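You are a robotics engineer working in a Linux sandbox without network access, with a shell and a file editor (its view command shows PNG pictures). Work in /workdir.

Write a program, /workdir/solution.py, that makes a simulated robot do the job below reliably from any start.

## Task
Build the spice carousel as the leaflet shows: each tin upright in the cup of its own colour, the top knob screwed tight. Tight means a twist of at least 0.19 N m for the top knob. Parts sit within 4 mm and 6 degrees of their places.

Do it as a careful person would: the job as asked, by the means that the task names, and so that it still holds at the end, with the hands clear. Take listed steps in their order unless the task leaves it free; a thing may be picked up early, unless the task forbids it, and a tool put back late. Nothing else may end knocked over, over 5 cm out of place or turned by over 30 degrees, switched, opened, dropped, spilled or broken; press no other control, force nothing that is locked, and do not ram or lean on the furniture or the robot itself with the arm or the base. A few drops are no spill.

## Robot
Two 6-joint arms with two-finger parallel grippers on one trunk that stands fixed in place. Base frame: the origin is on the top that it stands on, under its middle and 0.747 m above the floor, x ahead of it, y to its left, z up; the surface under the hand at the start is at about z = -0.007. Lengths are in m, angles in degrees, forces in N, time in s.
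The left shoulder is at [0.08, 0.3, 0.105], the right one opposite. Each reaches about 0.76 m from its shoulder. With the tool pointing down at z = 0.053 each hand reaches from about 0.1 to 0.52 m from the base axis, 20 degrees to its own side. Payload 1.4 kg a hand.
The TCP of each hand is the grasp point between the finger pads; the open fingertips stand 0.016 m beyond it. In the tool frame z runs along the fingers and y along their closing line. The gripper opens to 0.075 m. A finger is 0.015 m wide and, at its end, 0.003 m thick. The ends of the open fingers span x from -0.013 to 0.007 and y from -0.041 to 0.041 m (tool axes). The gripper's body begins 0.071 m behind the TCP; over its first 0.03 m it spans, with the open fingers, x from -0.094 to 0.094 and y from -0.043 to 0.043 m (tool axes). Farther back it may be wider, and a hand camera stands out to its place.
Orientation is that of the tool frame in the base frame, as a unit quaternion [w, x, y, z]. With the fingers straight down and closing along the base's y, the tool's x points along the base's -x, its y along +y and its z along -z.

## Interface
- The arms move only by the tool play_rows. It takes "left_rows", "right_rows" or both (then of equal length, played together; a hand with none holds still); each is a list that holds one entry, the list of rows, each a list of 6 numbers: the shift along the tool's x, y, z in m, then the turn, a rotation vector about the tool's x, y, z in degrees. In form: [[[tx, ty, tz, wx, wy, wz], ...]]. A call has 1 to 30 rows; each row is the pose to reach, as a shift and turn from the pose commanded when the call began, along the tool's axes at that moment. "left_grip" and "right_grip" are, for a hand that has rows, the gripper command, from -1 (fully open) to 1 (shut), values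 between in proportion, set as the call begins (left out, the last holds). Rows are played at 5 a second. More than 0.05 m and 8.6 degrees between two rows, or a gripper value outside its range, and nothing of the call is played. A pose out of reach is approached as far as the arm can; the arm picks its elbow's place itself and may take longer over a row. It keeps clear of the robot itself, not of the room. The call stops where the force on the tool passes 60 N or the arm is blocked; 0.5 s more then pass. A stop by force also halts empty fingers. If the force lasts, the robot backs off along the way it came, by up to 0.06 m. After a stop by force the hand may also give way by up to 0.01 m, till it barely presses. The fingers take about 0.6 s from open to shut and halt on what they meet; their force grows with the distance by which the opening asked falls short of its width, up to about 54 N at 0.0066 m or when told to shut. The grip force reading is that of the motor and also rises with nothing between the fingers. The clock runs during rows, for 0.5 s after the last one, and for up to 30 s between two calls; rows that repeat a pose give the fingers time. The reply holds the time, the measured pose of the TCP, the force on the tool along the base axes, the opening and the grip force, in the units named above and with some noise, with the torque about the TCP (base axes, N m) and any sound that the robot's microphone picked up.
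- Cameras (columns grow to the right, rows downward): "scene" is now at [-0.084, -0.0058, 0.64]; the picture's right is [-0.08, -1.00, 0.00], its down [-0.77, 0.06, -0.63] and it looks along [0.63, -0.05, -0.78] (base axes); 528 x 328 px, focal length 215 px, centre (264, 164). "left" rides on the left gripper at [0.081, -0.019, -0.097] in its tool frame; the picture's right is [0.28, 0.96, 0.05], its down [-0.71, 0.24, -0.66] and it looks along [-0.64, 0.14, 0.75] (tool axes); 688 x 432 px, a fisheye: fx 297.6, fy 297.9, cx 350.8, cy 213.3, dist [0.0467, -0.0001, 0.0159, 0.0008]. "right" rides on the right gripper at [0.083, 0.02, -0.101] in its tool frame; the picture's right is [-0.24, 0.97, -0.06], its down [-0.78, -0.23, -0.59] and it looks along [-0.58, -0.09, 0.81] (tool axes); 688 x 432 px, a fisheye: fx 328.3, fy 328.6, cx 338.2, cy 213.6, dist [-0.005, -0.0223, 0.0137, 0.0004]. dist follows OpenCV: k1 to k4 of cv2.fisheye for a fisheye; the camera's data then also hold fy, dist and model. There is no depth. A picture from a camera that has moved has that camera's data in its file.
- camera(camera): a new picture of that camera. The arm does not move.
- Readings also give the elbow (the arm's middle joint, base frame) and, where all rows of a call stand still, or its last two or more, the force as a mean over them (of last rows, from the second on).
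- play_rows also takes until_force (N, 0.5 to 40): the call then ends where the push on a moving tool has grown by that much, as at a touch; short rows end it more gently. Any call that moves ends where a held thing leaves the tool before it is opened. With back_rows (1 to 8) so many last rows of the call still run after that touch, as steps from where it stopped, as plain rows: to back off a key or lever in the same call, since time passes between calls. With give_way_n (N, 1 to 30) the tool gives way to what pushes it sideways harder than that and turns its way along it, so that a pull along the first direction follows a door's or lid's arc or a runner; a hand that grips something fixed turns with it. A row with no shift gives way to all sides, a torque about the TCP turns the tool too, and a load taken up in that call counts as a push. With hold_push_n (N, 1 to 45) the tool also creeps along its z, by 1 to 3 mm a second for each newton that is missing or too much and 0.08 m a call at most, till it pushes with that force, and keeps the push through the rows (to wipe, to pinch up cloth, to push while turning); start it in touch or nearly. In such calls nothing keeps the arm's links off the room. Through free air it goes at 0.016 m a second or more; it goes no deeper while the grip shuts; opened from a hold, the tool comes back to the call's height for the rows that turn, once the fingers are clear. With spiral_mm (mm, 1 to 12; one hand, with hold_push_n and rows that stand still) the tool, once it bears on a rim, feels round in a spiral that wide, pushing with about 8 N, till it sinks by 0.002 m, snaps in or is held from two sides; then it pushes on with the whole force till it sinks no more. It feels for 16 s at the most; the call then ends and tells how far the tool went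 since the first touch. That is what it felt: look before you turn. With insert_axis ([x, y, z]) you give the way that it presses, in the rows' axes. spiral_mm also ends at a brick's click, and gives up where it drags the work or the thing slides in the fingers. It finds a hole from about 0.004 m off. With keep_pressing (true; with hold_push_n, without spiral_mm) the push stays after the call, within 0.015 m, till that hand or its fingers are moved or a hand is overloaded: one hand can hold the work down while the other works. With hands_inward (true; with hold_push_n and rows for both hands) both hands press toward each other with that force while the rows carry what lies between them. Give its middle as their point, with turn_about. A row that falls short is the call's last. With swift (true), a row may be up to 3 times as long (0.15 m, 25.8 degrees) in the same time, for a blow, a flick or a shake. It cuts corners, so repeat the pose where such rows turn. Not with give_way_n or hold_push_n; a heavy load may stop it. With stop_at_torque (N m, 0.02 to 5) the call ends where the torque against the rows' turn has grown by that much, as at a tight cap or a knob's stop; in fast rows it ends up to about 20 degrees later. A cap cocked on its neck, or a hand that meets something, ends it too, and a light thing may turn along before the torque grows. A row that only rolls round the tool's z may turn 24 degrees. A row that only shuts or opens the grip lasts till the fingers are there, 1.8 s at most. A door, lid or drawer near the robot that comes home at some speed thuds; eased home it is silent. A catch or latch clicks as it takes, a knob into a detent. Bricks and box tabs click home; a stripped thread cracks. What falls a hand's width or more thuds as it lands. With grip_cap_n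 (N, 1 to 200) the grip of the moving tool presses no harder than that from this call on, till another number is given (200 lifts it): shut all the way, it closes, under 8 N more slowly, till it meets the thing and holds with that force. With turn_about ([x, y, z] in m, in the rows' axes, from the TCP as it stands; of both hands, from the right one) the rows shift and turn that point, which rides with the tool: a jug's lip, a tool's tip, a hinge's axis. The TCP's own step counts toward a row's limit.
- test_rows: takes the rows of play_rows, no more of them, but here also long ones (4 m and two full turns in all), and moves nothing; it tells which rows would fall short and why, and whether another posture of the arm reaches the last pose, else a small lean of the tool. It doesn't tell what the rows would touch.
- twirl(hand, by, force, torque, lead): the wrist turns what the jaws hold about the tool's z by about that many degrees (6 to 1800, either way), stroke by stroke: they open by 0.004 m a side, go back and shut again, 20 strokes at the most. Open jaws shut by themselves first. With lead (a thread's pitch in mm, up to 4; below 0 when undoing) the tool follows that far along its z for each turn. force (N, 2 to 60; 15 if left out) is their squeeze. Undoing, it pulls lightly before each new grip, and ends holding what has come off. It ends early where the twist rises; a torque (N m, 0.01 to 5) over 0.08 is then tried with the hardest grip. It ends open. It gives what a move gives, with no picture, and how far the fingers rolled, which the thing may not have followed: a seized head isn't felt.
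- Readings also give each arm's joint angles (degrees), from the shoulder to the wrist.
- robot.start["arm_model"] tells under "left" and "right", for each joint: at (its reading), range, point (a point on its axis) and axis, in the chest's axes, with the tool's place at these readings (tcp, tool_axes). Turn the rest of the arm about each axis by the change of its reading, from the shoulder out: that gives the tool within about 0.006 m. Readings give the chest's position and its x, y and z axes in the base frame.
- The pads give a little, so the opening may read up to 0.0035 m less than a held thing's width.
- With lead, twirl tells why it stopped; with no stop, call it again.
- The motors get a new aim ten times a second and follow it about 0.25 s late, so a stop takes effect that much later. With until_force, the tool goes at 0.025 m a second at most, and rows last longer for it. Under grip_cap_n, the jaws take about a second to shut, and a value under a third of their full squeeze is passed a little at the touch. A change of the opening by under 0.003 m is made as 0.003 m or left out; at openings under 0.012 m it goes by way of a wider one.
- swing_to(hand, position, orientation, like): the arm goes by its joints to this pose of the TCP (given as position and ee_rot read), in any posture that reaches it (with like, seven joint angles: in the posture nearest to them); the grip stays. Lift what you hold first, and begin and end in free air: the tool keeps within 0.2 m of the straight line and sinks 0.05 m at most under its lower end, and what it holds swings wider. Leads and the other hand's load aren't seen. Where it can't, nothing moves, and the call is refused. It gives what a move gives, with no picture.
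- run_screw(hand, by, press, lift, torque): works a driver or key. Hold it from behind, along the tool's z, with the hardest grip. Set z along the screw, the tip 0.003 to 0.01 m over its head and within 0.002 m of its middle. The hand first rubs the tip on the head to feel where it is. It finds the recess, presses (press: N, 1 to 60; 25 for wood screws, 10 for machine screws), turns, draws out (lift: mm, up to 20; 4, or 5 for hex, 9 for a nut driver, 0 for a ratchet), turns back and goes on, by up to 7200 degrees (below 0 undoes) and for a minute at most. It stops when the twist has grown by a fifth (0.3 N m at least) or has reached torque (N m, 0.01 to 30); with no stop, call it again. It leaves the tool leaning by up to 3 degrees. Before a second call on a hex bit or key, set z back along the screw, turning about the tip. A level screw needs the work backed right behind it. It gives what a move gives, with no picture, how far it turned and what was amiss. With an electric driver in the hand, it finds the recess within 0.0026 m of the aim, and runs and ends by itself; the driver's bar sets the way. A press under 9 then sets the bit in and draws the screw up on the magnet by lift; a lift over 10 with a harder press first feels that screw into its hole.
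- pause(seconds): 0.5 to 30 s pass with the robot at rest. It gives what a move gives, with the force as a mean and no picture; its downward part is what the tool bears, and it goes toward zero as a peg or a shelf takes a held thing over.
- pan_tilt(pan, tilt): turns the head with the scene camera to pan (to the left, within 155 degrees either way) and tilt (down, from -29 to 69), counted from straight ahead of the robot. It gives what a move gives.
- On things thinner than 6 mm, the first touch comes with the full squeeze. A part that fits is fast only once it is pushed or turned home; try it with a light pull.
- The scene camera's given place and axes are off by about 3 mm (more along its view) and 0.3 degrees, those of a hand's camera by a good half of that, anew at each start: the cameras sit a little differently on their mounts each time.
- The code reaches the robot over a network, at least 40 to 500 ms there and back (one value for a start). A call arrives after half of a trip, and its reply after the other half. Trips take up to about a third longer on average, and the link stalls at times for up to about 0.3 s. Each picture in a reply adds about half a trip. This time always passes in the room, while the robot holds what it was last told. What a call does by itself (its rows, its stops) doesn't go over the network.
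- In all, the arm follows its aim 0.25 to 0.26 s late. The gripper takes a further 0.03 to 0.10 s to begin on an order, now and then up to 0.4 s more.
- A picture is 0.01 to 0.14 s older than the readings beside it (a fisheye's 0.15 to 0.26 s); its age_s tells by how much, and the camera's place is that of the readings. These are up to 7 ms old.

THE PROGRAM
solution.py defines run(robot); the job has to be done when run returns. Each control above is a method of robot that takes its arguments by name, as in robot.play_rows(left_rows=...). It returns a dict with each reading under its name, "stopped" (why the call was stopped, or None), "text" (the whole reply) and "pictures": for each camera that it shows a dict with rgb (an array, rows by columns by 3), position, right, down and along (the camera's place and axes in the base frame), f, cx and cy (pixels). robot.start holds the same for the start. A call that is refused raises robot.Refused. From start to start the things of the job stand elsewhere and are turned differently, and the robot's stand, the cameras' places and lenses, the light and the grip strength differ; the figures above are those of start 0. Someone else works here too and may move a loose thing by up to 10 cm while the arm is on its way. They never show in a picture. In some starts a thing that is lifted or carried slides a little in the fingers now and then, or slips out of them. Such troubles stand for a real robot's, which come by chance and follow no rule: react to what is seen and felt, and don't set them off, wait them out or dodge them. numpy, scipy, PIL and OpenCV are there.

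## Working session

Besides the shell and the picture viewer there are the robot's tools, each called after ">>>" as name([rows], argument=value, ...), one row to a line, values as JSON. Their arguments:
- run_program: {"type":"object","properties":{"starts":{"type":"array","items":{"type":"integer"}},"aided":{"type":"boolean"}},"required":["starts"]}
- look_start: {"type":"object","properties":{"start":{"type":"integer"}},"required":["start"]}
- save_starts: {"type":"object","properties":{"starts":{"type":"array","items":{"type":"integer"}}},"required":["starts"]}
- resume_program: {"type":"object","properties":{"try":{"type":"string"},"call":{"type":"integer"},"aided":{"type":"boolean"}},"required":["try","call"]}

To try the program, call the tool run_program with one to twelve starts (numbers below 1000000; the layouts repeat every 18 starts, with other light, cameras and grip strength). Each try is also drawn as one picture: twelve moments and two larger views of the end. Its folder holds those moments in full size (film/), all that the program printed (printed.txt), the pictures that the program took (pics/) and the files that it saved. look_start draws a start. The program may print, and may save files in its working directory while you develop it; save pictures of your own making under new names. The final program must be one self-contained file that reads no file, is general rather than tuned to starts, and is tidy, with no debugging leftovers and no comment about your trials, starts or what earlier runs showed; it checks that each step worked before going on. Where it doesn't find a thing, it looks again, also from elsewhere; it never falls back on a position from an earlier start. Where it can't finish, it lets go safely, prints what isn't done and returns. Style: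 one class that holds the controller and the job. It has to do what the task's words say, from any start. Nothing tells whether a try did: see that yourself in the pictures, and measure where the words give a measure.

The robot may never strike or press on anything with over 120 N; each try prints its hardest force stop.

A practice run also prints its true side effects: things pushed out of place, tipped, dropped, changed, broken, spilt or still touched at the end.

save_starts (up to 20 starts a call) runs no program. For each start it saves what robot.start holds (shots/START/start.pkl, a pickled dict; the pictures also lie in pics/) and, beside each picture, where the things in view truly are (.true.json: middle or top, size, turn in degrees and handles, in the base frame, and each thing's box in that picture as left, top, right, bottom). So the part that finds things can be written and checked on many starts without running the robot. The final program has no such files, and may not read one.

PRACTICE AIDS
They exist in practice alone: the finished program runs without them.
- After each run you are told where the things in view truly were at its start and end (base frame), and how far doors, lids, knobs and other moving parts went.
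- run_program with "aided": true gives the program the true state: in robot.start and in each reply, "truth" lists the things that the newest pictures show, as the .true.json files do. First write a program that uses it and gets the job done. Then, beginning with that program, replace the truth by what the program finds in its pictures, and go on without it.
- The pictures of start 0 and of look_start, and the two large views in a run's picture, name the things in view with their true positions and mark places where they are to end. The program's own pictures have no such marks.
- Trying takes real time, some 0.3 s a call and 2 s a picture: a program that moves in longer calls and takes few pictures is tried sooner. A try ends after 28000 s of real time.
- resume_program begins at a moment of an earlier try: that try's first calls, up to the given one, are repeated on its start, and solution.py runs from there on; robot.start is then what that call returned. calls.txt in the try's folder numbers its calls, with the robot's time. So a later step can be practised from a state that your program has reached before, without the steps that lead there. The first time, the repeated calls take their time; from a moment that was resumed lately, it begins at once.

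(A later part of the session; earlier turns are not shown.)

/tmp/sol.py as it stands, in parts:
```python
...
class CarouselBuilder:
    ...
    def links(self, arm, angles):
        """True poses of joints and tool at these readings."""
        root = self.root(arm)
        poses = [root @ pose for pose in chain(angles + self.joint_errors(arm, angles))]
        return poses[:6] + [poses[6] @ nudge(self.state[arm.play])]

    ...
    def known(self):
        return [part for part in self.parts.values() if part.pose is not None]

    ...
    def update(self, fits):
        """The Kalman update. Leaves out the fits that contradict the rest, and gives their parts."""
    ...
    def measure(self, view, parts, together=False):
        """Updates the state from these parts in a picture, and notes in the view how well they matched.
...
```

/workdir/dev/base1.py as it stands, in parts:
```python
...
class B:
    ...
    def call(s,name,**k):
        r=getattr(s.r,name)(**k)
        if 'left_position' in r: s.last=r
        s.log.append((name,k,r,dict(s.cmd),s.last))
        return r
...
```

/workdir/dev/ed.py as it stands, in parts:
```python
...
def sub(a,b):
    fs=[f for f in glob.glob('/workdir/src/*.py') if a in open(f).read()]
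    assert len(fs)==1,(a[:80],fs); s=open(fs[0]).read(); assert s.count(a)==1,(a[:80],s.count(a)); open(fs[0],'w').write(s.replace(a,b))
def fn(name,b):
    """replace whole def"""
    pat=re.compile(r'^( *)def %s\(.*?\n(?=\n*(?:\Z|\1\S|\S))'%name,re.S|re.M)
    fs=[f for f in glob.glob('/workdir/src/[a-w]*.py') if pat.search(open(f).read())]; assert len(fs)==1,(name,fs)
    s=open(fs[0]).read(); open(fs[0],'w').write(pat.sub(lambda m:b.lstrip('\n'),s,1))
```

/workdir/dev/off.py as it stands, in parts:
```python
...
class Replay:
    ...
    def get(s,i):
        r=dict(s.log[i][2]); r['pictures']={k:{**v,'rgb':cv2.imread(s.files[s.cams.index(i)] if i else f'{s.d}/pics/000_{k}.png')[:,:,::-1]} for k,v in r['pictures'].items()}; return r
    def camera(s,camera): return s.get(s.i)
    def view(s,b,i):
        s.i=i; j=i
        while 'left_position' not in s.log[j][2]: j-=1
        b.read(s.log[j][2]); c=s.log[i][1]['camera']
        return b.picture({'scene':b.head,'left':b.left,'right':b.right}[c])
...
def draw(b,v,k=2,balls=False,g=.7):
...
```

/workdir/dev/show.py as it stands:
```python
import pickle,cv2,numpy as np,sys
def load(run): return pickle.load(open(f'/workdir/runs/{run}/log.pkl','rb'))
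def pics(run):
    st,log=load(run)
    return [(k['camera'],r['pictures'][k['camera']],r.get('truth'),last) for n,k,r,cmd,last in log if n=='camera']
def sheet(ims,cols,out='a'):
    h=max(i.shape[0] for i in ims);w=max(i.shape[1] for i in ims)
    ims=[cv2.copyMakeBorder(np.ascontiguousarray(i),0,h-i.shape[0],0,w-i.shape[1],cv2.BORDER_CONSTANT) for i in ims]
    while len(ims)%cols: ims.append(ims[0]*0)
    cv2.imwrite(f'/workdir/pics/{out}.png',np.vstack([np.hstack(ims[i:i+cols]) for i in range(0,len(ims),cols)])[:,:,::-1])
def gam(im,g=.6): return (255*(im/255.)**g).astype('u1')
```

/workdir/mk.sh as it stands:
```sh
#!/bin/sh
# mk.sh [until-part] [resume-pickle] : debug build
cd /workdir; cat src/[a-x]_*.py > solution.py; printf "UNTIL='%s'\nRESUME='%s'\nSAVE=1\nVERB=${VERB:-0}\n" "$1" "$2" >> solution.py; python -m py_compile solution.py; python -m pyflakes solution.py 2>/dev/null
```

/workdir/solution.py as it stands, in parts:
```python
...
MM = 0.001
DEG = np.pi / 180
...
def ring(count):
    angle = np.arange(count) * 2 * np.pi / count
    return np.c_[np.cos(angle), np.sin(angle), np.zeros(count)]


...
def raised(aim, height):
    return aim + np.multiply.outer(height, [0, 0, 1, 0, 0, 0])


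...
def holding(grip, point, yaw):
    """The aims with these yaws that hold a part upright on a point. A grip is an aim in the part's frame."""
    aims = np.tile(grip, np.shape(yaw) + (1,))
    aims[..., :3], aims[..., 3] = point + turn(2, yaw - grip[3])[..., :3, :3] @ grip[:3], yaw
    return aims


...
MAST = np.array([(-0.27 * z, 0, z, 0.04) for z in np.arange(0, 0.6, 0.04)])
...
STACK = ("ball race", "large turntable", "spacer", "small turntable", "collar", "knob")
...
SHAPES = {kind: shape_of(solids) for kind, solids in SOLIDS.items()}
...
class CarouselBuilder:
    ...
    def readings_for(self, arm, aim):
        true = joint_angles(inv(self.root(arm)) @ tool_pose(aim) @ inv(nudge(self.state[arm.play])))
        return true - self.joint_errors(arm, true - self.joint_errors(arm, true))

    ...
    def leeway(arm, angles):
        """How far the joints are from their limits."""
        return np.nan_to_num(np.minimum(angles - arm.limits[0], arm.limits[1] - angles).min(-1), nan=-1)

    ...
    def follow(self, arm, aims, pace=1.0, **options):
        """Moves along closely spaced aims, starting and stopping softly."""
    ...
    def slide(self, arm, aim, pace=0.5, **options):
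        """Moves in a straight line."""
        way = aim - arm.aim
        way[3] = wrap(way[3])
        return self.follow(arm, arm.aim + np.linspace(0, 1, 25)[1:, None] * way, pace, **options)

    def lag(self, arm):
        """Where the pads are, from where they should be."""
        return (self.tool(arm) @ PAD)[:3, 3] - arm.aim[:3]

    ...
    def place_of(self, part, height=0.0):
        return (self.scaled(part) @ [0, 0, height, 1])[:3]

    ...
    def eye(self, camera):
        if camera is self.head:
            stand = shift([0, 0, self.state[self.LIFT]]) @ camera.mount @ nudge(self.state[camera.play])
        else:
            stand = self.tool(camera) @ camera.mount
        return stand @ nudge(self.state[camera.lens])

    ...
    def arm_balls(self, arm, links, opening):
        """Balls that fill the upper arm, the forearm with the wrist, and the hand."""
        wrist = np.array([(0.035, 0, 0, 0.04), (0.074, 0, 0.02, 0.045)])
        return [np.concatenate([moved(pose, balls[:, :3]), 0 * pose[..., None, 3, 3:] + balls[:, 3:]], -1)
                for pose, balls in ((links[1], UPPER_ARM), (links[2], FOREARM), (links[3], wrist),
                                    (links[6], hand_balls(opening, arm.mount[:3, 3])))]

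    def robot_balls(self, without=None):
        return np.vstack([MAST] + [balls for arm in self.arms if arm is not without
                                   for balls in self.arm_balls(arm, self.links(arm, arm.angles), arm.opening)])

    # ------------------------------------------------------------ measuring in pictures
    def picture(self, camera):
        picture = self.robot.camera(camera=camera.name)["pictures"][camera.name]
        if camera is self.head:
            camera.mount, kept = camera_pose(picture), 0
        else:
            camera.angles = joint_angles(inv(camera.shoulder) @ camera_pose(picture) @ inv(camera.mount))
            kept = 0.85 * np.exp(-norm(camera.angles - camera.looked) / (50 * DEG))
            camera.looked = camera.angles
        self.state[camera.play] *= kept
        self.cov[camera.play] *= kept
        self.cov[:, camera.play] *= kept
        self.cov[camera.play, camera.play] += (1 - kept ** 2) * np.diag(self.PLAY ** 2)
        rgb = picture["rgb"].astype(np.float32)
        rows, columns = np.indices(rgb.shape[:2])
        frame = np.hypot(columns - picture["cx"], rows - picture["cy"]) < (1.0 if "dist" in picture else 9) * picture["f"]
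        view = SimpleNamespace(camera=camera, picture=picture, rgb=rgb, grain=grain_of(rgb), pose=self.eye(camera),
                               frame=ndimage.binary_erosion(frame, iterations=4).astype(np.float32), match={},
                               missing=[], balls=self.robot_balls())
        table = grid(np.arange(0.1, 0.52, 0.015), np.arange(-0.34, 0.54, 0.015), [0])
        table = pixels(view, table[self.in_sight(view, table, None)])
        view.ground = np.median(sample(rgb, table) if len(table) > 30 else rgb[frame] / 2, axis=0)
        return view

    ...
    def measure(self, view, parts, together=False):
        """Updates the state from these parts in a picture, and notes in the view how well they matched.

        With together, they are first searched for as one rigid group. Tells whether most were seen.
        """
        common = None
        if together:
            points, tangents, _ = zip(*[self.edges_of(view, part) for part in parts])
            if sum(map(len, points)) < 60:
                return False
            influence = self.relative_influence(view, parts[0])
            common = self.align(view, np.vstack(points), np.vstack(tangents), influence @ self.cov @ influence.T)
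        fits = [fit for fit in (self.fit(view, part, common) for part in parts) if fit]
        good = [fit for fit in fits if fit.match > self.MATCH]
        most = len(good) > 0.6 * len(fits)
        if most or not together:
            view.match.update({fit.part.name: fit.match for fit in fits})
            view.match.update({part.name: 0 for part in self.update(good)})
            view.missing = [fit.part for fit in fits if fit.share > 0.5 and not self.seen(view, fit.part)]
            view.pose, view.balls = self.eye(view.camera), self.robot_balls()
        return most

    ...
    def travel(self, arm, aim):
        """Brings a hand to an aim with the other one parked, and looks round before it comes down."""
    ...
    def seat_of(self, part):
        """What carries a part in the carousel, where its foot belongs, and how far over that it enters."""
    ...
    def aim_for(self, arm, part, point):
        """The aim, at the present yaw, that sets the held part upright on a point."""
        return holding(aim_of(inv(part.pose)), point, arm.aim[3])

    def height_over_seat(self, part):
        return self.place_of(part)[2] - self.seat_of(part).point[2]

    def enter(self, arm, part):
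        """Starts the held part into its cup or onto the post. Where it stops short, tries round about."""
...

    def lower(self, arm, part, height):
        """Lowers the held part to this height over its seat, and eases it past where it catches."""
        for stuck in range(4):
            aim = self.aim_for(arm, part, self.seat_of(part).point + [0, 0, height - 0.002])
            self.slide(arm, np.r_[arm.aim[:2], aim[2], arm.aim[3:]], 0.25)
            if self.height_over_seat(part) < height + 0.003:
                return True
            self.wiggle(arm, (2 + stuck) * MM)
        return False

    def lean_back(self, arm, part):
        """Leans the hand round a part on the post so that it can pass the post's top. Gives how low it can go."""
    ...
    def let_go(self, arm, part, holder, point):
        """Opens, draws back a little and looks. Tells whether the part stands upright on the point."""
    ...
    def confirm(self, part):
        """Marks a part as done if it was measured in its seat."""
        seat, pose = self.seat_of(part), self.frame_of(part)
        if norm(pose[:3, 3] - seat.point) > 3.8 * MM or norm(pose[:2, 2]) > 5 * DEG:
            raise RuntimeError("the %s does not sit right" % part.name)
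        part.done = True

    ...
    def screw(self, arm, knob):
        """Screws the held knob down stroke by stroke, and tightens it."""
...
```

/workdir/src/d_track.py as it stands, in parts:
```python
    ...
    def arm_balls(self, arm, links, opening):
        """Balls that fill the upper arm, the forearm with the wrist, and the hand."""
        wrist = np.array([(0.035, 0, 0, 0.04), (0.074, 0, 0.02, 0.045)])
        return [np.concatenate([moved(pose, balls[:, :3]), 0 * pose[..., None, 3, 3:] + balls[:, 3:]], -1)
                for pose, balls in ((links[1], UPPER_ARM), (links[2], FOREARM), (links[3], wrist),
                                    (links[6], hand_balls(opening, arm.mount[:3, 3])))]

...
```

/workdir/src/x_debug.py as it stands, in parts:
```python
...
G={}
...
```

```bash
cd /workdir; cat o.sh o2.sh; ls dev runs; cat dev/ed.py dev/v.py; diff <(cat src/[a-x]_*.py) solution.py | head -80
```

```text
r=${1:-$(ls /workdir/runs | tail -1)}; sed "s/  */ /g; s/None //; s/{}//; s/'left_mean force': \[[^]]*\],* *//; s/'right_mean force': \[[^]]*\],* *//; s/{}//" /workdir/runs/$r/out.txt | cut -c1-300
sh /workdir/o.sh | sed 's/^left \[[^]]*\]//; s/ t [0-9.]* //; s/\] \[[^]]*\] tilt/] tilt/; s/,//g' | awk '/^ (top|car|ball|large)/{printf "%s",$0;next}{printf "\n%s",$0}' | cut -c1-300
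dev:
C.npy
base0.py
base1.py
col.py
col2.py
cols.pkl
dims.py
ed.py
exp.py
kin0.py
mock.py
off.py
pose0.py
pose1.py
pose2.py
poses.pkl
reach.py
show.py
t1.py
t2.py
t3.py
t4.py
t5.py
t6.py
t7.py
t8.py
truths.py
v.py
vis0.py
x_collect_old.py

runs:
002_start1
003_start0
005_start19
005_start37
006_start37
007_start20
008_start20
009_start20
010_start20
011_start20
012_start20
013_start20
014_start36
014_start38
014_start39
014_start40
014_start41
014_start42
014_start43
014_start44
014_start45
014_start46
014_start47
014_start48
015_start19
015_start20
016_start19
016_start20
017_start19
017_start20
018_start19
019_start19
020_start19
021_start19
import re,glob
def sub(a,b):
    fs=[f for f in glob.glob('/workdir/src/*.py') if a in open(f).read()]
    assert len(fs)==1,(a[:80],fs); s=open(fs[0]).read(); assert s.count(a)==1,(a[:80],s.count(a)); open(fs[0],'w').write(s.replace(a,b))
def fn(name,b):
    """replace whole def"""
    pat=re.compile(r'^( *)def %s\(.*?\n(?=\n*(?:\Z|\1\S|\S))'%name,re.S|re.M)
    fs=[f for f in glob.glob('/workdir/src/[a-w]*.py') if pat.search(open(f).read())]; assert len(fs)==1,(name,fs)
    s=open(fs[0]).read(); open(fs[0],'w').write(pat.sub(lambda m:b.lstrip('\n'),s,1))
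# v.py run n1 n2 ... : sheet of the n-th camera pictures (optional crop x0,y0,x1,y1,scale)
import sys,glob,cv2
from show import *
a=sys.argv[2:]; crop=[float(x) for x in a.pop().split(',')] if ',' in a[-1] else None
ims=[]
for run in sys.argv[1].split('+'):
  F=sorted(glob.glob('/workdir/runs/%s/pics/*.png'%run.replace('_','_start')),key=lambda f:int(f.split('/')[-1].split('_')[0]))[3:]
  for n in a:
    im=gam(cv2.imread(F[int(n)-(int(n)>0)])[:,:,::-1],.7)
    if crop: im=cv2.resize(im[int(crop[1]):int(crop[3]),int(crop[0]):int(crop[2])],None,fx=crop[4],fy=crop[4],interpolation=cv2.INTER_CUBIC if crop[4]>1 else cv2.INTER_AREA)
    ims.append(im)
sheet(ims,max(1,min(len(ims),1400//ims[0].shape[1])))
1492a1493,1522
> UNTIL='large turntable'
> RESUME='/workdir/runs/017_start19/st0068.pkl'
> SAVE=1
> VERB=0
> def lower(s,a,p,h):
>     R=turn(2,a.aim[3])[:3,:3]; yaw=a.aim[3]
>     def at(): return R.T@(s.place_of(p)-s.place_of(s.base,.205))
>     def st():
>         T=s.robot.T['ball race']; return ' %.1f/z%.0f/t%d/y%d/F%.0f'%(-at()[2]*1000,T['centre'][2]*1000,T['tilt'],T['yaw'],s.reply['left_ft_force'][2])
>     def go(x,y,w=.3):
>         for k in range(8):
>             if at()[2]>-.011: break
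>             s.slide(a,raised(a.aim,max(.006,-at()[2]-.010)),.2)
>         a.trim=a.trim*0; a.aim=aim_of(s.tool(a)); a.aim[3]=yaw
>         aim=s.aim_for(a,p,s.place_of(s.base,.205)+R@[x*MM,y*MM,-.009]); s.creep(a,aim,(.003,0),w*MM); return mm(at())
>     s.set_jaws(a,0,200)
>     for n in range(3):
>       o=go(1.4,-.75); s.slide(a,raised(a.aim,-.012),.1); o+=st()
>       for k in range(6):
>         if at()[2]<-.024: break
>         s.slide(a,a.aim+[0,0,-.001,(1,-2,2,-2,2,-1)[k]*12*DEG,0,0],.5); o+=st()
>       print('twist',o)
>       o=go(1.4,-.75); s.slide(a,raised(a.aim,-.03),.5); print('fast',o+st())
>       o=go(1.4,-.75); s.slide(a,raised(a.aim,-.012),.1); o+=st()
>       for k in range(6):
>         if at()[2]<-.024: break
>         s.slide(a,raised(a.aim,-.005),.1); o+=st()
>       print('push',o)
>     raise KeyboardInterrupt
> CarouselBuilder.lower=lower
```

View /workdir/start0/pics/000_scene.png

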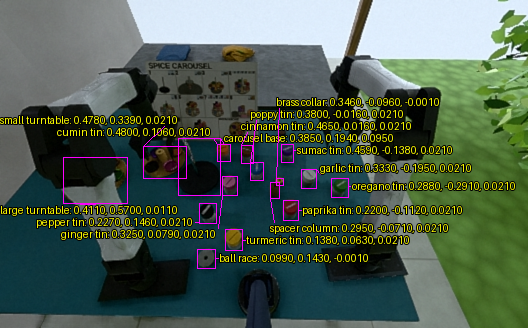

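```bash
cd /workdir && cat dev/off.py dev/show.py | cut -c1-260; cat runs/017_start19/out.txt | cut -c1-200 | head -40; cat runs/017_start20/out.txt | cut -c1-200 | head -30; ls runs/017_start20/pics | tr '\n' ' '
```

```text
import sys,pickle,cv2,glob,time,numpy as np
sys.path.insert(0,'/workdir/dev')
from show import sheet,gam
np.set_printoptions(suppress=True,linewidth=200,precision=3)
SRC=''.join(open(f).read() for f in sorted(glob.glob('/workdir/src/[a-w]_*.py')))
import os;open('/tmp/sol%d'%os.getpid(),'w').write(SRC);os.rename('/tmp/sol%d'%os.getpid(),'/tmp/sol.py');sys.path.insert(0,'/tmp');sys.dont_write_bytecode=True
import sol as S
from sol import *
class Replay:
    Refused=KeyError
    def __init__(s,run):
        s.d='/workdir/runs/'+run; s.log=pickle.load(open(s.d+'/log.pkl','rb')); s.start=s.get(0); s.i=0
        s.cams=[i for i,l in enumerate(s.log) if l[0]=='camera']; s.files=sorted(glob.glob(s.d+'/pics/*.png'),key=lambda f:int(f.split('/')[-1].split('_')[0]))[3:]
    def get(s,i):
        r=dict(s.log[i][2]); r['pictures']={k:{**v,'rgb':cv2.imread(s.files[s.cams.index(i)] if i else f'{s.d}/pics/000_{k}.png')[:,:,::-1]} for k,v in r['pictures'].items()}; return r
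    def camera(s,camera): return s.get(s.i)
    def view(s,b,i):
        s.i=i; j=i
        while 'left_position' not in s.log[j][2]: j-=1
        b.read(s.log[j][2]); c=s.log[i][1]['camera']
        return b.picture({'scene':b.head,'left':b.left,'right':b.right}[c])
    def truth(s,upto=10**9):
        T={}
        for l in s.log[::-1]+s.log[:upto+1]:
            for t in l[2].get('truth') or []: T[short(t['name'])]=t
        T.pop('leaflet',0); return T
def short(n): return {'carousel base':'base','spacer column':'spacer','brass collar':'collar','top knob':'knob'}.get(n,n.replace(' tin',''))
def draw(b,v,k=2,balls=False,g=.7):
    im=cv2.resize(gam(v.rgb,g),None,fx=k,fy=k,interpolation=cv2.INTER_CUBIC)
    for p in b.known():
        P=b.edges_of(v,p)[0]; m=v.match.get(p.name)
        for u in pixels(v,P): cv2.circle(im,tuple((((u+.5)*k-.5)*16).astype(int).tolist()),16,(255,255,0) if m is None else (0,255,255) if m>b.MATCH else (255,0,0),-1,cv2.LINE_AA,4)
    if balls:
        for B in v.balls:
            d=norm(B[:3]-v.pose[:3,3])
            if d>B[3]*1.5: cv2.circle(im,tuple((pixels(v,B[:3])*k).clip(-9999,9999).astype(int).tolist()),int(k*B[3]/d*v.picture['f']),(255,0,255))
    return im
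import pickle,cv2,numpy as np,sys
def load(run): return pickle.load(open(f'/workdir/runs/{run}/log.pkl','rb'))
def pics(run):
    st,log=load(run)
    return [(k['camera'],r['pictures'][k['camera']],r.get('truth'),last) for n,k,r,cmd,last in log if n=='camera']
def sheet(ims,cols,out='a'):
    h=max(i.shape[0] for i in ims);w=max(i.shape[1] for i in ims)
    ims=[cv2.copyMakeBorder(np.ascontiguousarray(i),0,h-i.shape[0],0,w-i.shape[1],cv2.BORDER_CONSTANT) for i in ims]
    while len(ims)%cols: ims.append(ims[0]*0)
    cv2.imwrite(f'/workdir/pics/{out}.png',np.vstack([np.hstack(ims[i:i+cols]) for i in range(0,len(ims),cols)])[:,:,::-1])
def gam(im,g=.6): return (255*(im/255.)**g).astype('u1')
   4    7 STEP ball race size 1.000 cpu 0
  15   35  inspect right (278 -14 0)
  18   45   low scene {'poppy': 0.38, 'cumin': -0.02} of 17
  18   45   together scene poppy False 0.38
  20   47   together right paprika True 0.68
  20   47   base E(-9.2 -1.0 3.8)t0 size 1.025
  20   47  inspect right (363 -106 0)
  24   53   base E(-9.5 -0.9 4.3)t0 size 1.024
  24   53  inspect right (137 52 0)
  28   59   low right {'ball race': 0.33, 'large turntable': 0.24} of 16
  28   59   base E(-9.3 -0.8 4.6)t0 size 1.024
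  28   59  inspect left (307 38 0)
  35   85   together left paprika True 0.69
  35   85   base E(-9.2 -0.8 4.7)t0 size 1.024
  35   85  inspect left (202 -31 0)
  37   89   low scene {'paprika': 0.1, 'oregano': 0.14, 'pepper': 0.1} of 13
  37   89   together scene paprika False 0.10
  37   89   together scene oregano False 0.14
  37   89   low scene {'paprika': 0.1, 'oregano': 0.14, 'pepper': 0.1} of 13
  37   89   glance: moved; unknown ['oregano']
Trying again: something has been moved
  37   89 STEP ball race size 1.024 cpu 6
  46  110 STEP ball race size 1.023 cpu 7
  46  110  inspect left (275 167 113)
  51  121   low left {'base': 0.37} of 14
  55  128   base E(-9.0 -1.2 5.9)t0 size 1.023
  55  128 STEP ball race size 1.023 cpu 8
  55  128  pick left ball race (456 218 12)(-30 44 0)
  60  136   spot ball r 0.68 #21 E(-12.6 -2.0 5.3)t0 
  63  139   low left {'small turntable': 0.0} of 5
  63  139   spot ball r 0.55 #22 E(-12.5 -1.9 5.1)t0 
  68  148   held w (-1.7) lag (-5.7 0.1 -11.7)
  68  148 STEP ball race size 1.023 cpu 8
  68  148  insert left ball race (274 167 30)(-30 44 0)
  72  154   spot ball r 0.75 #24 E(-7.4 -2.3 1.8)t2 (-4 -0 12)(-0 44 -0)
  76  159   creep 4 lag (-0.1 -0.2 0.3) TRUE(-1.0 1.0)t0
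  77  161    h (181.6) depth (9.7) lag (0.4 -0.1 -0.7) F [-0.3, 0.0, -1.7]
  78  163    h (176.1) depth (15.3) lag (0.9 -0.7 12.5) F [-3.1, 2.3, 4.6]
  78  163    wiggle
  80  170    h (175.4) depth (15.9) lag (1.2 -0.5 11.9) F [-2.2, 0.9, 2.8]
   4    7 STEP ball race size 1.000 cpu 0
  15   36  inspect right (300 -31 0)
  20   48   together right paprika True 0.70
  20   48   base E(2.2 5.0 1.2)t0 size 1.001
  20   48  inspect right (377 -130 0)
  24   53   low right {'garlic': 0.16, 'small turntable': 0.32} of 16
  24   53   base E(2.1 5.3 1.0)t0 size 1.001
  24   53  inspect right (164 45 0)
  26   57   low scene {'sumac': 0.31} of 15
  26   57   together scene sumac False 0.31
  28   59   low right {'oregano': 0.34, 'large turntable': 0.4} of 13
  28   59   base E(2.3 5.3 0.8)t0 size 1.001
  28   59  inspect left (302 33 0)
  35   85   together left paprika True 0.78
  35   85   base E(2.1 4.6 0.8)t0 size 1.000
  35   85  inspect left (196 -33 0)
  37   88   low scene {'poppy': 0.21, 'large turntable': 0.32} of 13
  39   91   base E(2.2 4.5 0.8)t0 size 1.000
  39   91  inspect left (392 160 0)
  43   98   low left {'ginger': 0.0, 'small turntable': 0.0, 'spacer': 0.0} of 13
  43   98   base E(2.0 4.4 0.8)t0 size 1.000
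  43   98 STEP ball race size 1.000 cpu 6
  43   98  pick left ball race (141 360 12)(-30 -30 0)
  46  103   low scene {'ball race': 0.35} of 17
  48  106   low left {'small turntable': 0.41} of 4
  48  106   spot ball r 0.90 #17 E(2.0 2.3 3.2)t0 
Trying again: it found no way there; nothing moved
  49  107 STEP ball race size 1.000 cpu 7
  49  107  pick left ball race (141 360 12)(-30 -30 0)
  54  114   spot ball r 0.93 #19 E(2.2 2.3 3.0)t0 
000_left.json 000_left.png 000_right.json 000_right.png 000_scene.json 000_scene.png 013_scene.json 013_scene.png 015_scene.json 015_scene.png 017_scene.json 017_scene.png 022_scene.json 022_scene.png 024_right.json 024_right.png 027_scene.json 027_scene.png 029_right.json 029_right.png 032_scene.json 032_scene.png 034_right.json 034_right.png 043_scene.json 043_scene.png 045_left.json 045_left.png 048_scene.json 048_scene.png 050_left.json 050_left.png 053_scene.json 053_scene.png 055_left.json 055_left.png 059_scene.json 059_scene.png 061_left.json 061_left.png 067_scene.json 067_scene.png 069_left.json 069_left.png 071_left.json 071_left.png 080_scene.json 080_scene.png 082_left.json 082_left.png 089_left.json 089_left.png 094_scene.json 094_scene.png 096_left.json 096_left.png 098_scene.json 098_scene.png 100_left.json 100_left.png 103_scene.json 103_scene.png 105_left.json 105_left.png 107_left.json 107_left.png 114_scene.json 114_scene.png 116_left.json 116_left.png 141_left.json 141_left.png 149_scene.json 149_scene.png 151_right.json 151_right.png 157_scene.json 157_scene.png 159_scene.json 159_scene.png 161_scene.json 161_scene.png 166_scene.json 166_scene.png 168_left.json 168_left.png 172_scene.json 172_scene.png 174_scene.json 174_scene.png 176_scene.json 176_scene.png 181_scene.json 181_scene.png 184_scene.json 184_scene.png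 186_left.json 186_left.png 190_scene.json 190_scene.png 192_scene.json 192_scene.png 194_scene.json 194_scene.png 
```

```bash
cd /workdir/dev && cat > w.py <<'EOF'
# w.py run state-call cam-call[,cam-call..] [k] [crop] : draw model over picture
from off import *
run=sys.argv[1].replace('_','_start'); R=Replay(run); ims=[]
k=float(sys.argv[4]) if len(sys.argv)>4 else 2
for i in sys.argv[3].split(','):
    b=CarouselBuilder.__new__(CarouselBuilder); b.__dict__.update(pickle.load(open(R.d+'/st%04d.pkl'%int(sys.argv[2]),'rb'))); b.robot=R
    v=R.view(b,int(i)); b.measure(v,b.known()); print({k:round(float(m),2) for k,m in v.match.items()})
    im=draw(b,v,k,balls=bool(os.environ.get('BALLS')))
    if len(sys.argv)>5: x0,y0,x1,y1=[int(float(x)*k) for x in sys.argv[5].split(',')]; im=im[y0:y1,x0:x1]
    ims.append(im)
sheet(ims,max(1,min(len(ims),1400//ims[0].shape[1])))
EOF
BALLS=1 python w.py 017_19 37 37 3 100,60,430,300
```

```text
{'paprika': 0.1, 'turmeric': 0.51, 'cinnamon': 0.63, 'poppy': 0.62, 'garlic': 0.76, 'cumin': 0.74, 'sumac': 0.65, 'pepper': 0.1, 'ginger': 0.88, 'large turntable': 0.69, 'spacer': 0.85, 'knob': 0.74}
```

View /workdir/pics/a.png

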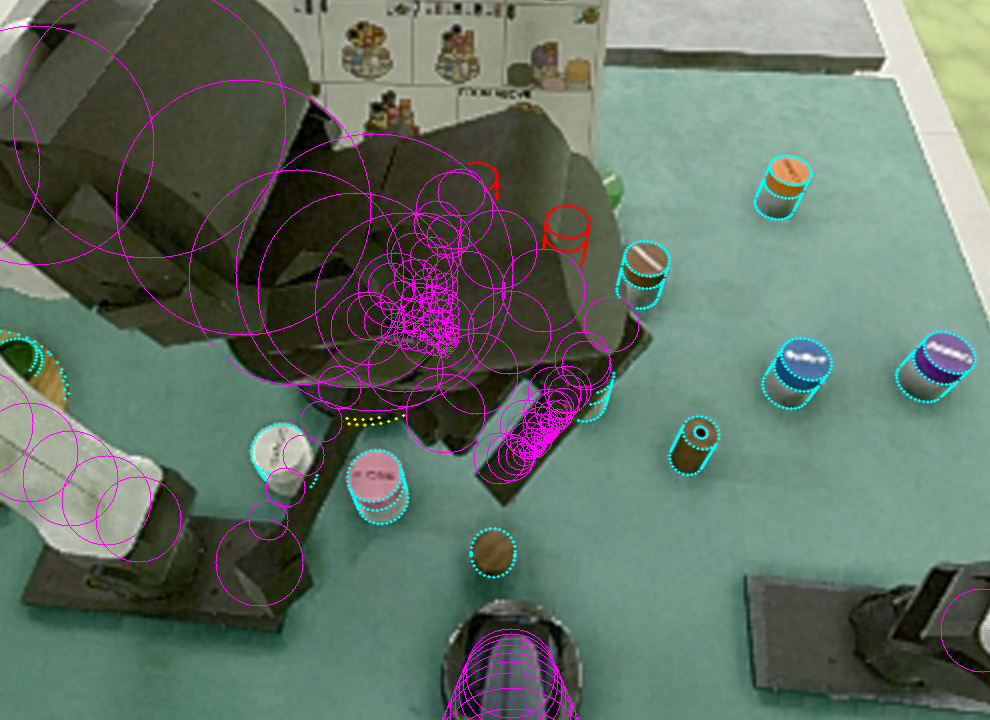

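```bash
cd /workdir/dev && python - <<'EOF'
from ed import *
sub('''        wrist = np.array([(0.035, 0, 0, 0.04), (0.074, 0, 0.02, 0.045)])
''','')
sub('(links[3], wrist),','(links[3], WRIST),')
sub('MAST = ','WRIST = np.array([(0.035, 0, 0, 0.04), (0.074, 0, 0.01, 0.04), (0.035, 0, 0.045, 0.035), (0.074, 0, 0.06, 0.04)])\nMAST = ')
import pickle
L=pickle.load(open('/workdir/runs/017_start19/log.pkl','rb')); print([i for i,l in enumerate(L) if l[0]=='camera' and l[1]['camera']=='scene'])
EOF
BALLS=1 python w.py 017_19 37 18,33,37,49,53,58 1.25
```

```text
[10, 12, 14, 18, 22, 26, 33, 37, 41, 43, 45, 49, 53, 58, 70, 96, 102, 104, 106, 109, 114, 118, 123]
{'paprika': 0.66, 'turmeric': 0.76, 'cinnamon': 0.71, 'poppy': 0.5, 'garlic': 0.78, 'sumac': 0.65, 'pepper': 0.73, 'ginger': 0.88, 'base': 0.57, 'ball race': 0.71, 'large turntable': 0.66, 'small turntable': 0.63, 'spacer': 0.85, 'collar': 0.78, 'knob': 0.73}
{'paprika': 0.65, 'turmeric': 0.76, 'cinnamon': 0.71, 'poppy': 0.61, 'garlic': 0.78, 'cumin': 0.74, 'sumac': 0.64, 'pepper': 0.51, 'ginger': 0.88, 'base': 0.58, 'ball race': 0.72, 'large turntable': 0.66, 'small turntable': 0.64, 'spacer': 0.85, 'collar': 0.79, 'knob': 0.75}
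{'turmeric': 0.51, 'cinnamon': 0.72, 'poppy': 0.62, 'garlic': 0.76, 'cumin': 0.74, 'sumac': 0.65, 'ginger': 0.88, 'large turntable': 0.69, 'spacer': 0.85, 'knob': 0.74}
{'paprika': 0.72, 'turmeric': 0.77, 'cinnamon': 0.7, 'poppy': 0.65, 'garlic': 0.86, 'cumin': 0.73, 'sumac': 0.69, 'pepper': 0.66, 'ginger': 0.86, 'base': 0.63, 'ball race': 0.73, 'large turntable': 0.73, 'small turntable': 0.63, 'spacer': 0.88, 'collar': 0.74, 'knob': 0.84}
{'paprika': 0.72, 'turmeric': 0.79, 'cinnamon': 0.7, 'poppy': 0.64, 'garlic': 0.86, 'cumin': 0.74, 'sumac': 0.67, 'pepper': 0.68, 'ginger': 0.87, 'base': 0.61, 'large turntable': 0.71, 'small turntable': 0.54, 'spacer': 0.87, 'collar': 0.74, 'knob': 0.85}
{'paprika': 0.72, 'turmeric': 0.79, 'cinnamon': 0.7, 'poppy': 0.65, 'garlic': 0.86, 'cumin': 0.74, 'sumac': 0.67, 'pepper': 0.66, 'ginger': 0.85, 'base': 0.62, 'ball race': 0.74, 'large turntable': 0.66, 'small turntable': 0.67, 'spacer': 0.87, 'collar': 0.75, 'knob': 0.87}
```

View /workdir/pics/a.png

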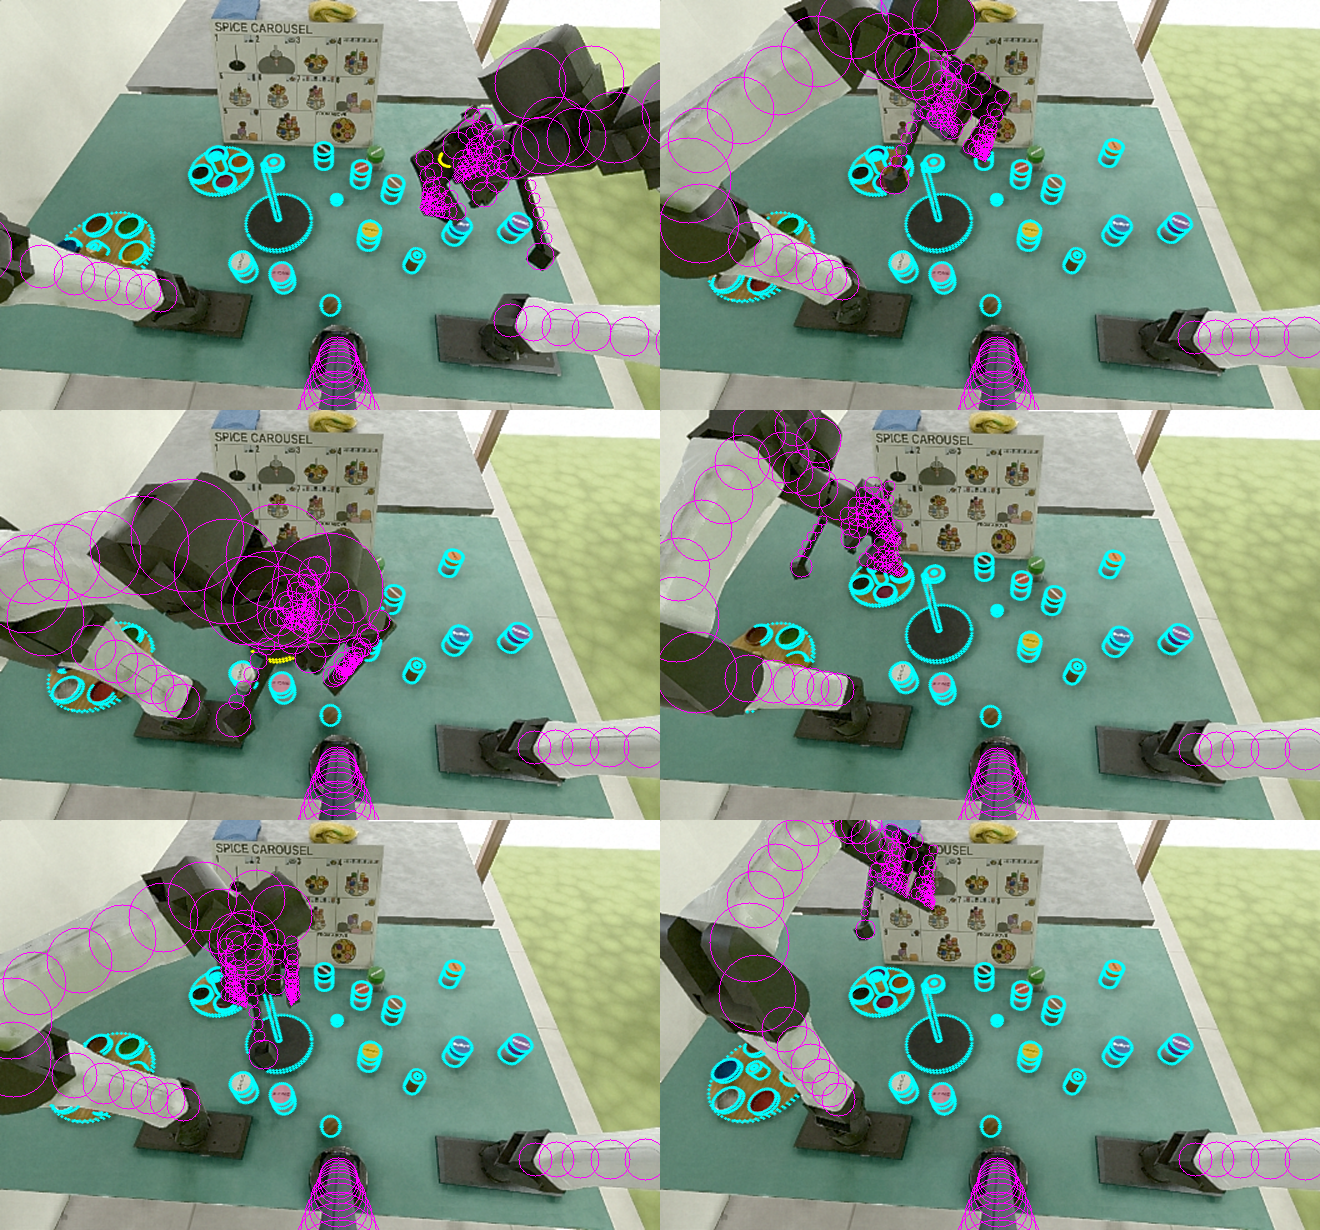

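```bash
cd /workdir/dev && python - <<'EOF'
from ed import *
sub('(0.035, 0, 0.045, 0.035), (0.074, 0, 0.06, 0.04)])','(0.03, 0, 0.05, 0.04), (0.074, 0, 0.07, 0.045)])')
sub('WRIST = np.array([(0.035, 0, 0, 0.04),','WRIST = np.array([(0.005, 0, 0, 0.052),')
sub('''    def robot_balls(self, without=None):
        return np.vstack([MAST] + [balls for arm in self.arms if arm is not without
                                   for balls in self.arm_balls(arm, self.links(arm, arm.angles), arm.opening)])
''','''    def robot_balls(self, camera):
        """Balls that cover what the robot hides from a camera."""
        return np.vstack([MAST] + [balls + [0, 0, 0, 0.008 * (camera is self.head)] for arm in self.arms
                                   for balls in self.arm_balls(arm, self.links(arm, arm.angles), arm.opening)])
''')
sub('balls=self.robot_balls())','balls=self.robot_balls(camera))')
sub('self.eye(view.camera), self.robot_balls()','self.eye(view.camera), self.robot_balls(view.camera)')
fn('wiggle','''
    def wiggle(self, arm, part, offset):
        """Twists the held part to and fro about its axis, while pushing it aside by the offset."""
        phase = np.linspace(0, np.pi, 25)
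        axis = self.place_of(part)
        aims = holding(arm.aim - np.r_[axis, 0, 0, 0], axis + np.outer(np.sin(phase) ** 0.3, offset),
                       arm.aim[3] + 12 * DEG * np.sin(2 * phase))
        self.follow(arm, aims[self.leeway(arm, self.readings_for(arm, aims) + arm.trim) > 0], 0.5)
''')
fn('lower','''
    def lower(self, arm, part, height):
        """Lowers the held part to this height over its seat, and eases it past where it catches."""
        aim = self.aim_for(arm, part, self.seat_of(part).point + [0, 0, height or -0.002])
        self.slide(arm, np.r_[arm.aim[:2], aim[2], arm.aim[3:]], 0.25)
        for offset in np.vstack([np.zeros((2, 3)), ring(4)[[0, 2, 1, 3]] * 2.5 * MM]):
            if self.height_over_seat(part) < height + 0.003:
                return True
            self.wiggle(arm, part, offset)
        return False
''')
fn('insert','''
    def on_post(self, part):
        offset = self.place_of(part) - self.place_of(self.base, SHAPES["base"].height)
        return part.name in STACK and norm(offset[:2]) < 0.008 and offset[2] < 0

    def lift_clear(self, arm, part):
        """Draws the held part straight up until it is clear of its seat."""
        self.slide(arm, raised(arm.aim, self.seat_of(part).depth + 0.03 - self.height_over_seat(part)
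                               + self.lag(arm)[2]), 0.4)

    def insert(self, arm, part, aim):
        """Brings the held part to its seat and checks that it sits there."""
        depth = self.seat_of(part).depth
        self.travel(arm, raised(aim, depth + 0.025))
        self.enter(arm, part)
        if part.name == "knob":
            return self.screw(arm, part)
        for height in sorted({max(depth - step, 0) for step in (0.021, 0.031, 0.05)}, reverse=True):
            if not self.lower(arm, part, height):
                self.lift_clear(arm, part)
                raise RuntimeError("the %s catches on its way down" % part.name)
        if height:
            for height in np.linspace(height, self.lean_back(arm, part), 5)[1:]:
                if not self.lower(arm, part, height):
                    break
        seat = self.seat_of(part)
        seen = self.let_go(arm, part, seat.holder, seat.point)
        self.slide(arm, raised(arm.aim, max(seat.point[2] + seat.depth + 0.032 - arm.aim[2], 0.008)), 0.6)
        if not seen:
            raise RuntimeError("the %s can't be seen in its place" % part.name)
        self.confirm(part)
''')
EOF
cd /workdir; cat >> src/x_debug.py <<'EOF'
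def stop_on_trouble(*a,**k):
    __builtins__['print'](*a,**k) if isinstance(__builtins__,dict) else __builtins__.print(*a,**k)
    if a and a[0]=='Trying again:':
        G['tr']=G.get('tr',0)+1
        if G['tr']>=TROUBLES: raise KeyboardInterrupt
print=stop_on_trouble
EOF
sed -i 's/VERB=${VERB:-0}\\n/VERB=${VERB:-0}\\nTROUBLES=${TR:-99}\\n/' mk.sh; TR=2 sh mk.sh spacer /workdir/runs/017_start19/st0068.pkl; tail -5 solution.py
```

```text
UNTIL='spacer'
RESUME='/workdir/runs/017_start19/st0068.pkl'
SAVE=1
VERB=0
TROUBLES=2
```

>>> resume_program(try="017_start19", call=68, aided=true)

```text
start 19: the program ran to its end; ended at 748 s after 357 calls; force stops 0; side effects: none; picture: runs/022_start19/film.png
truly, at the start (base frame, m): carousel base middle [0.284, 0.168, 0.097], turned -93.0 degrees; ball race middle [0.469, 0.22, -0.003], turned -26.0 degrees; paprika tin middle [0.433, -0.02, 0.019], turned -55.0 degrees; turmeric tin middle [0.255, -0.047, 0.019], turned -97.0 degrees; oregano tin middle [0.493, -0.056, 0.019], turned -48.0 degrees; cinnamon tin middle [0.393, -0.103, 0.019], turned -137.0 degrees; poppy tin middle [0.29, -0.247, 0.019], turned -95.0 degrees; garlic tin middle [0.152, 0.215, 0.019], turned -1.0 degrees; large turntable middle [0.161, 0.553, 0.009], turned -177.0 degrees; cumin tin middle [0.534, -0.263, 0.019], turned 16.0 degrees; sumac tin middle [0.31, -0.38, 0.019], turned -111.0 degrees; pepper tin middle [0.488, 0.082, 0.019], turned -127.0 degrees; ginger tin middle [0.136, 0.128, 0.019], turned 92.0 degrees; small turntable middle [0.431, 0.358, 0.02], turned -107.0 degrees; spacer column middle [0.203, -0.146, 0.02], turned 117.0 degrees; brass collar middle [0.364, 0.036, -0.003], turned -143.0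 degrees
truly, at the end (base frame, m): carousel base middle [0.284, 0.168, 0.097], turned -93.0 degrees; paprika tin middle [0.288, 0.245, 0.057], turned -26.0 degrees; turmeric tin middle [0.219, 0.211, 0.057], turned -47.0 degrees; oregano tin middle [0.214, 0.132, 0.057], turned 21.0 degrees; cinnamon tin middle [0.279, 0.09, 0.057], turned -87.0 degrees; poppy tin middle [0.349, 0.125, 0.057], turned -44.0 degrees; garlic tin middle [0.354, 0.203, 0.057], turned -51.0 degrees; large turntable middle [0.284, 0.168, 0.041], turned 57.0 degrees; cumin tin middle [0.534, -0.263, 0.019], turned 16.0 degrees; sumac tin middle [0.31, -0.38, 0.019], turned -111.0 degrees; pepper tin middle [0.488, 0.082, 0.019], turned -127.0 degrees; ginger tin middle [0.136, 0.128, 0.019], turned 92.0 degrees; small turntable middle [0.431, 0.358, 0.02], turned -107.0 degrees; spacer column middle [0.203, -0.146, 0.02], turned 117.0 degrees; brass collar middle [0.364, 0.036, -0.003], turned -143.0 degrees; top knob middle [0.092, 0.024, 0.008], turned 11.0 degrees
```

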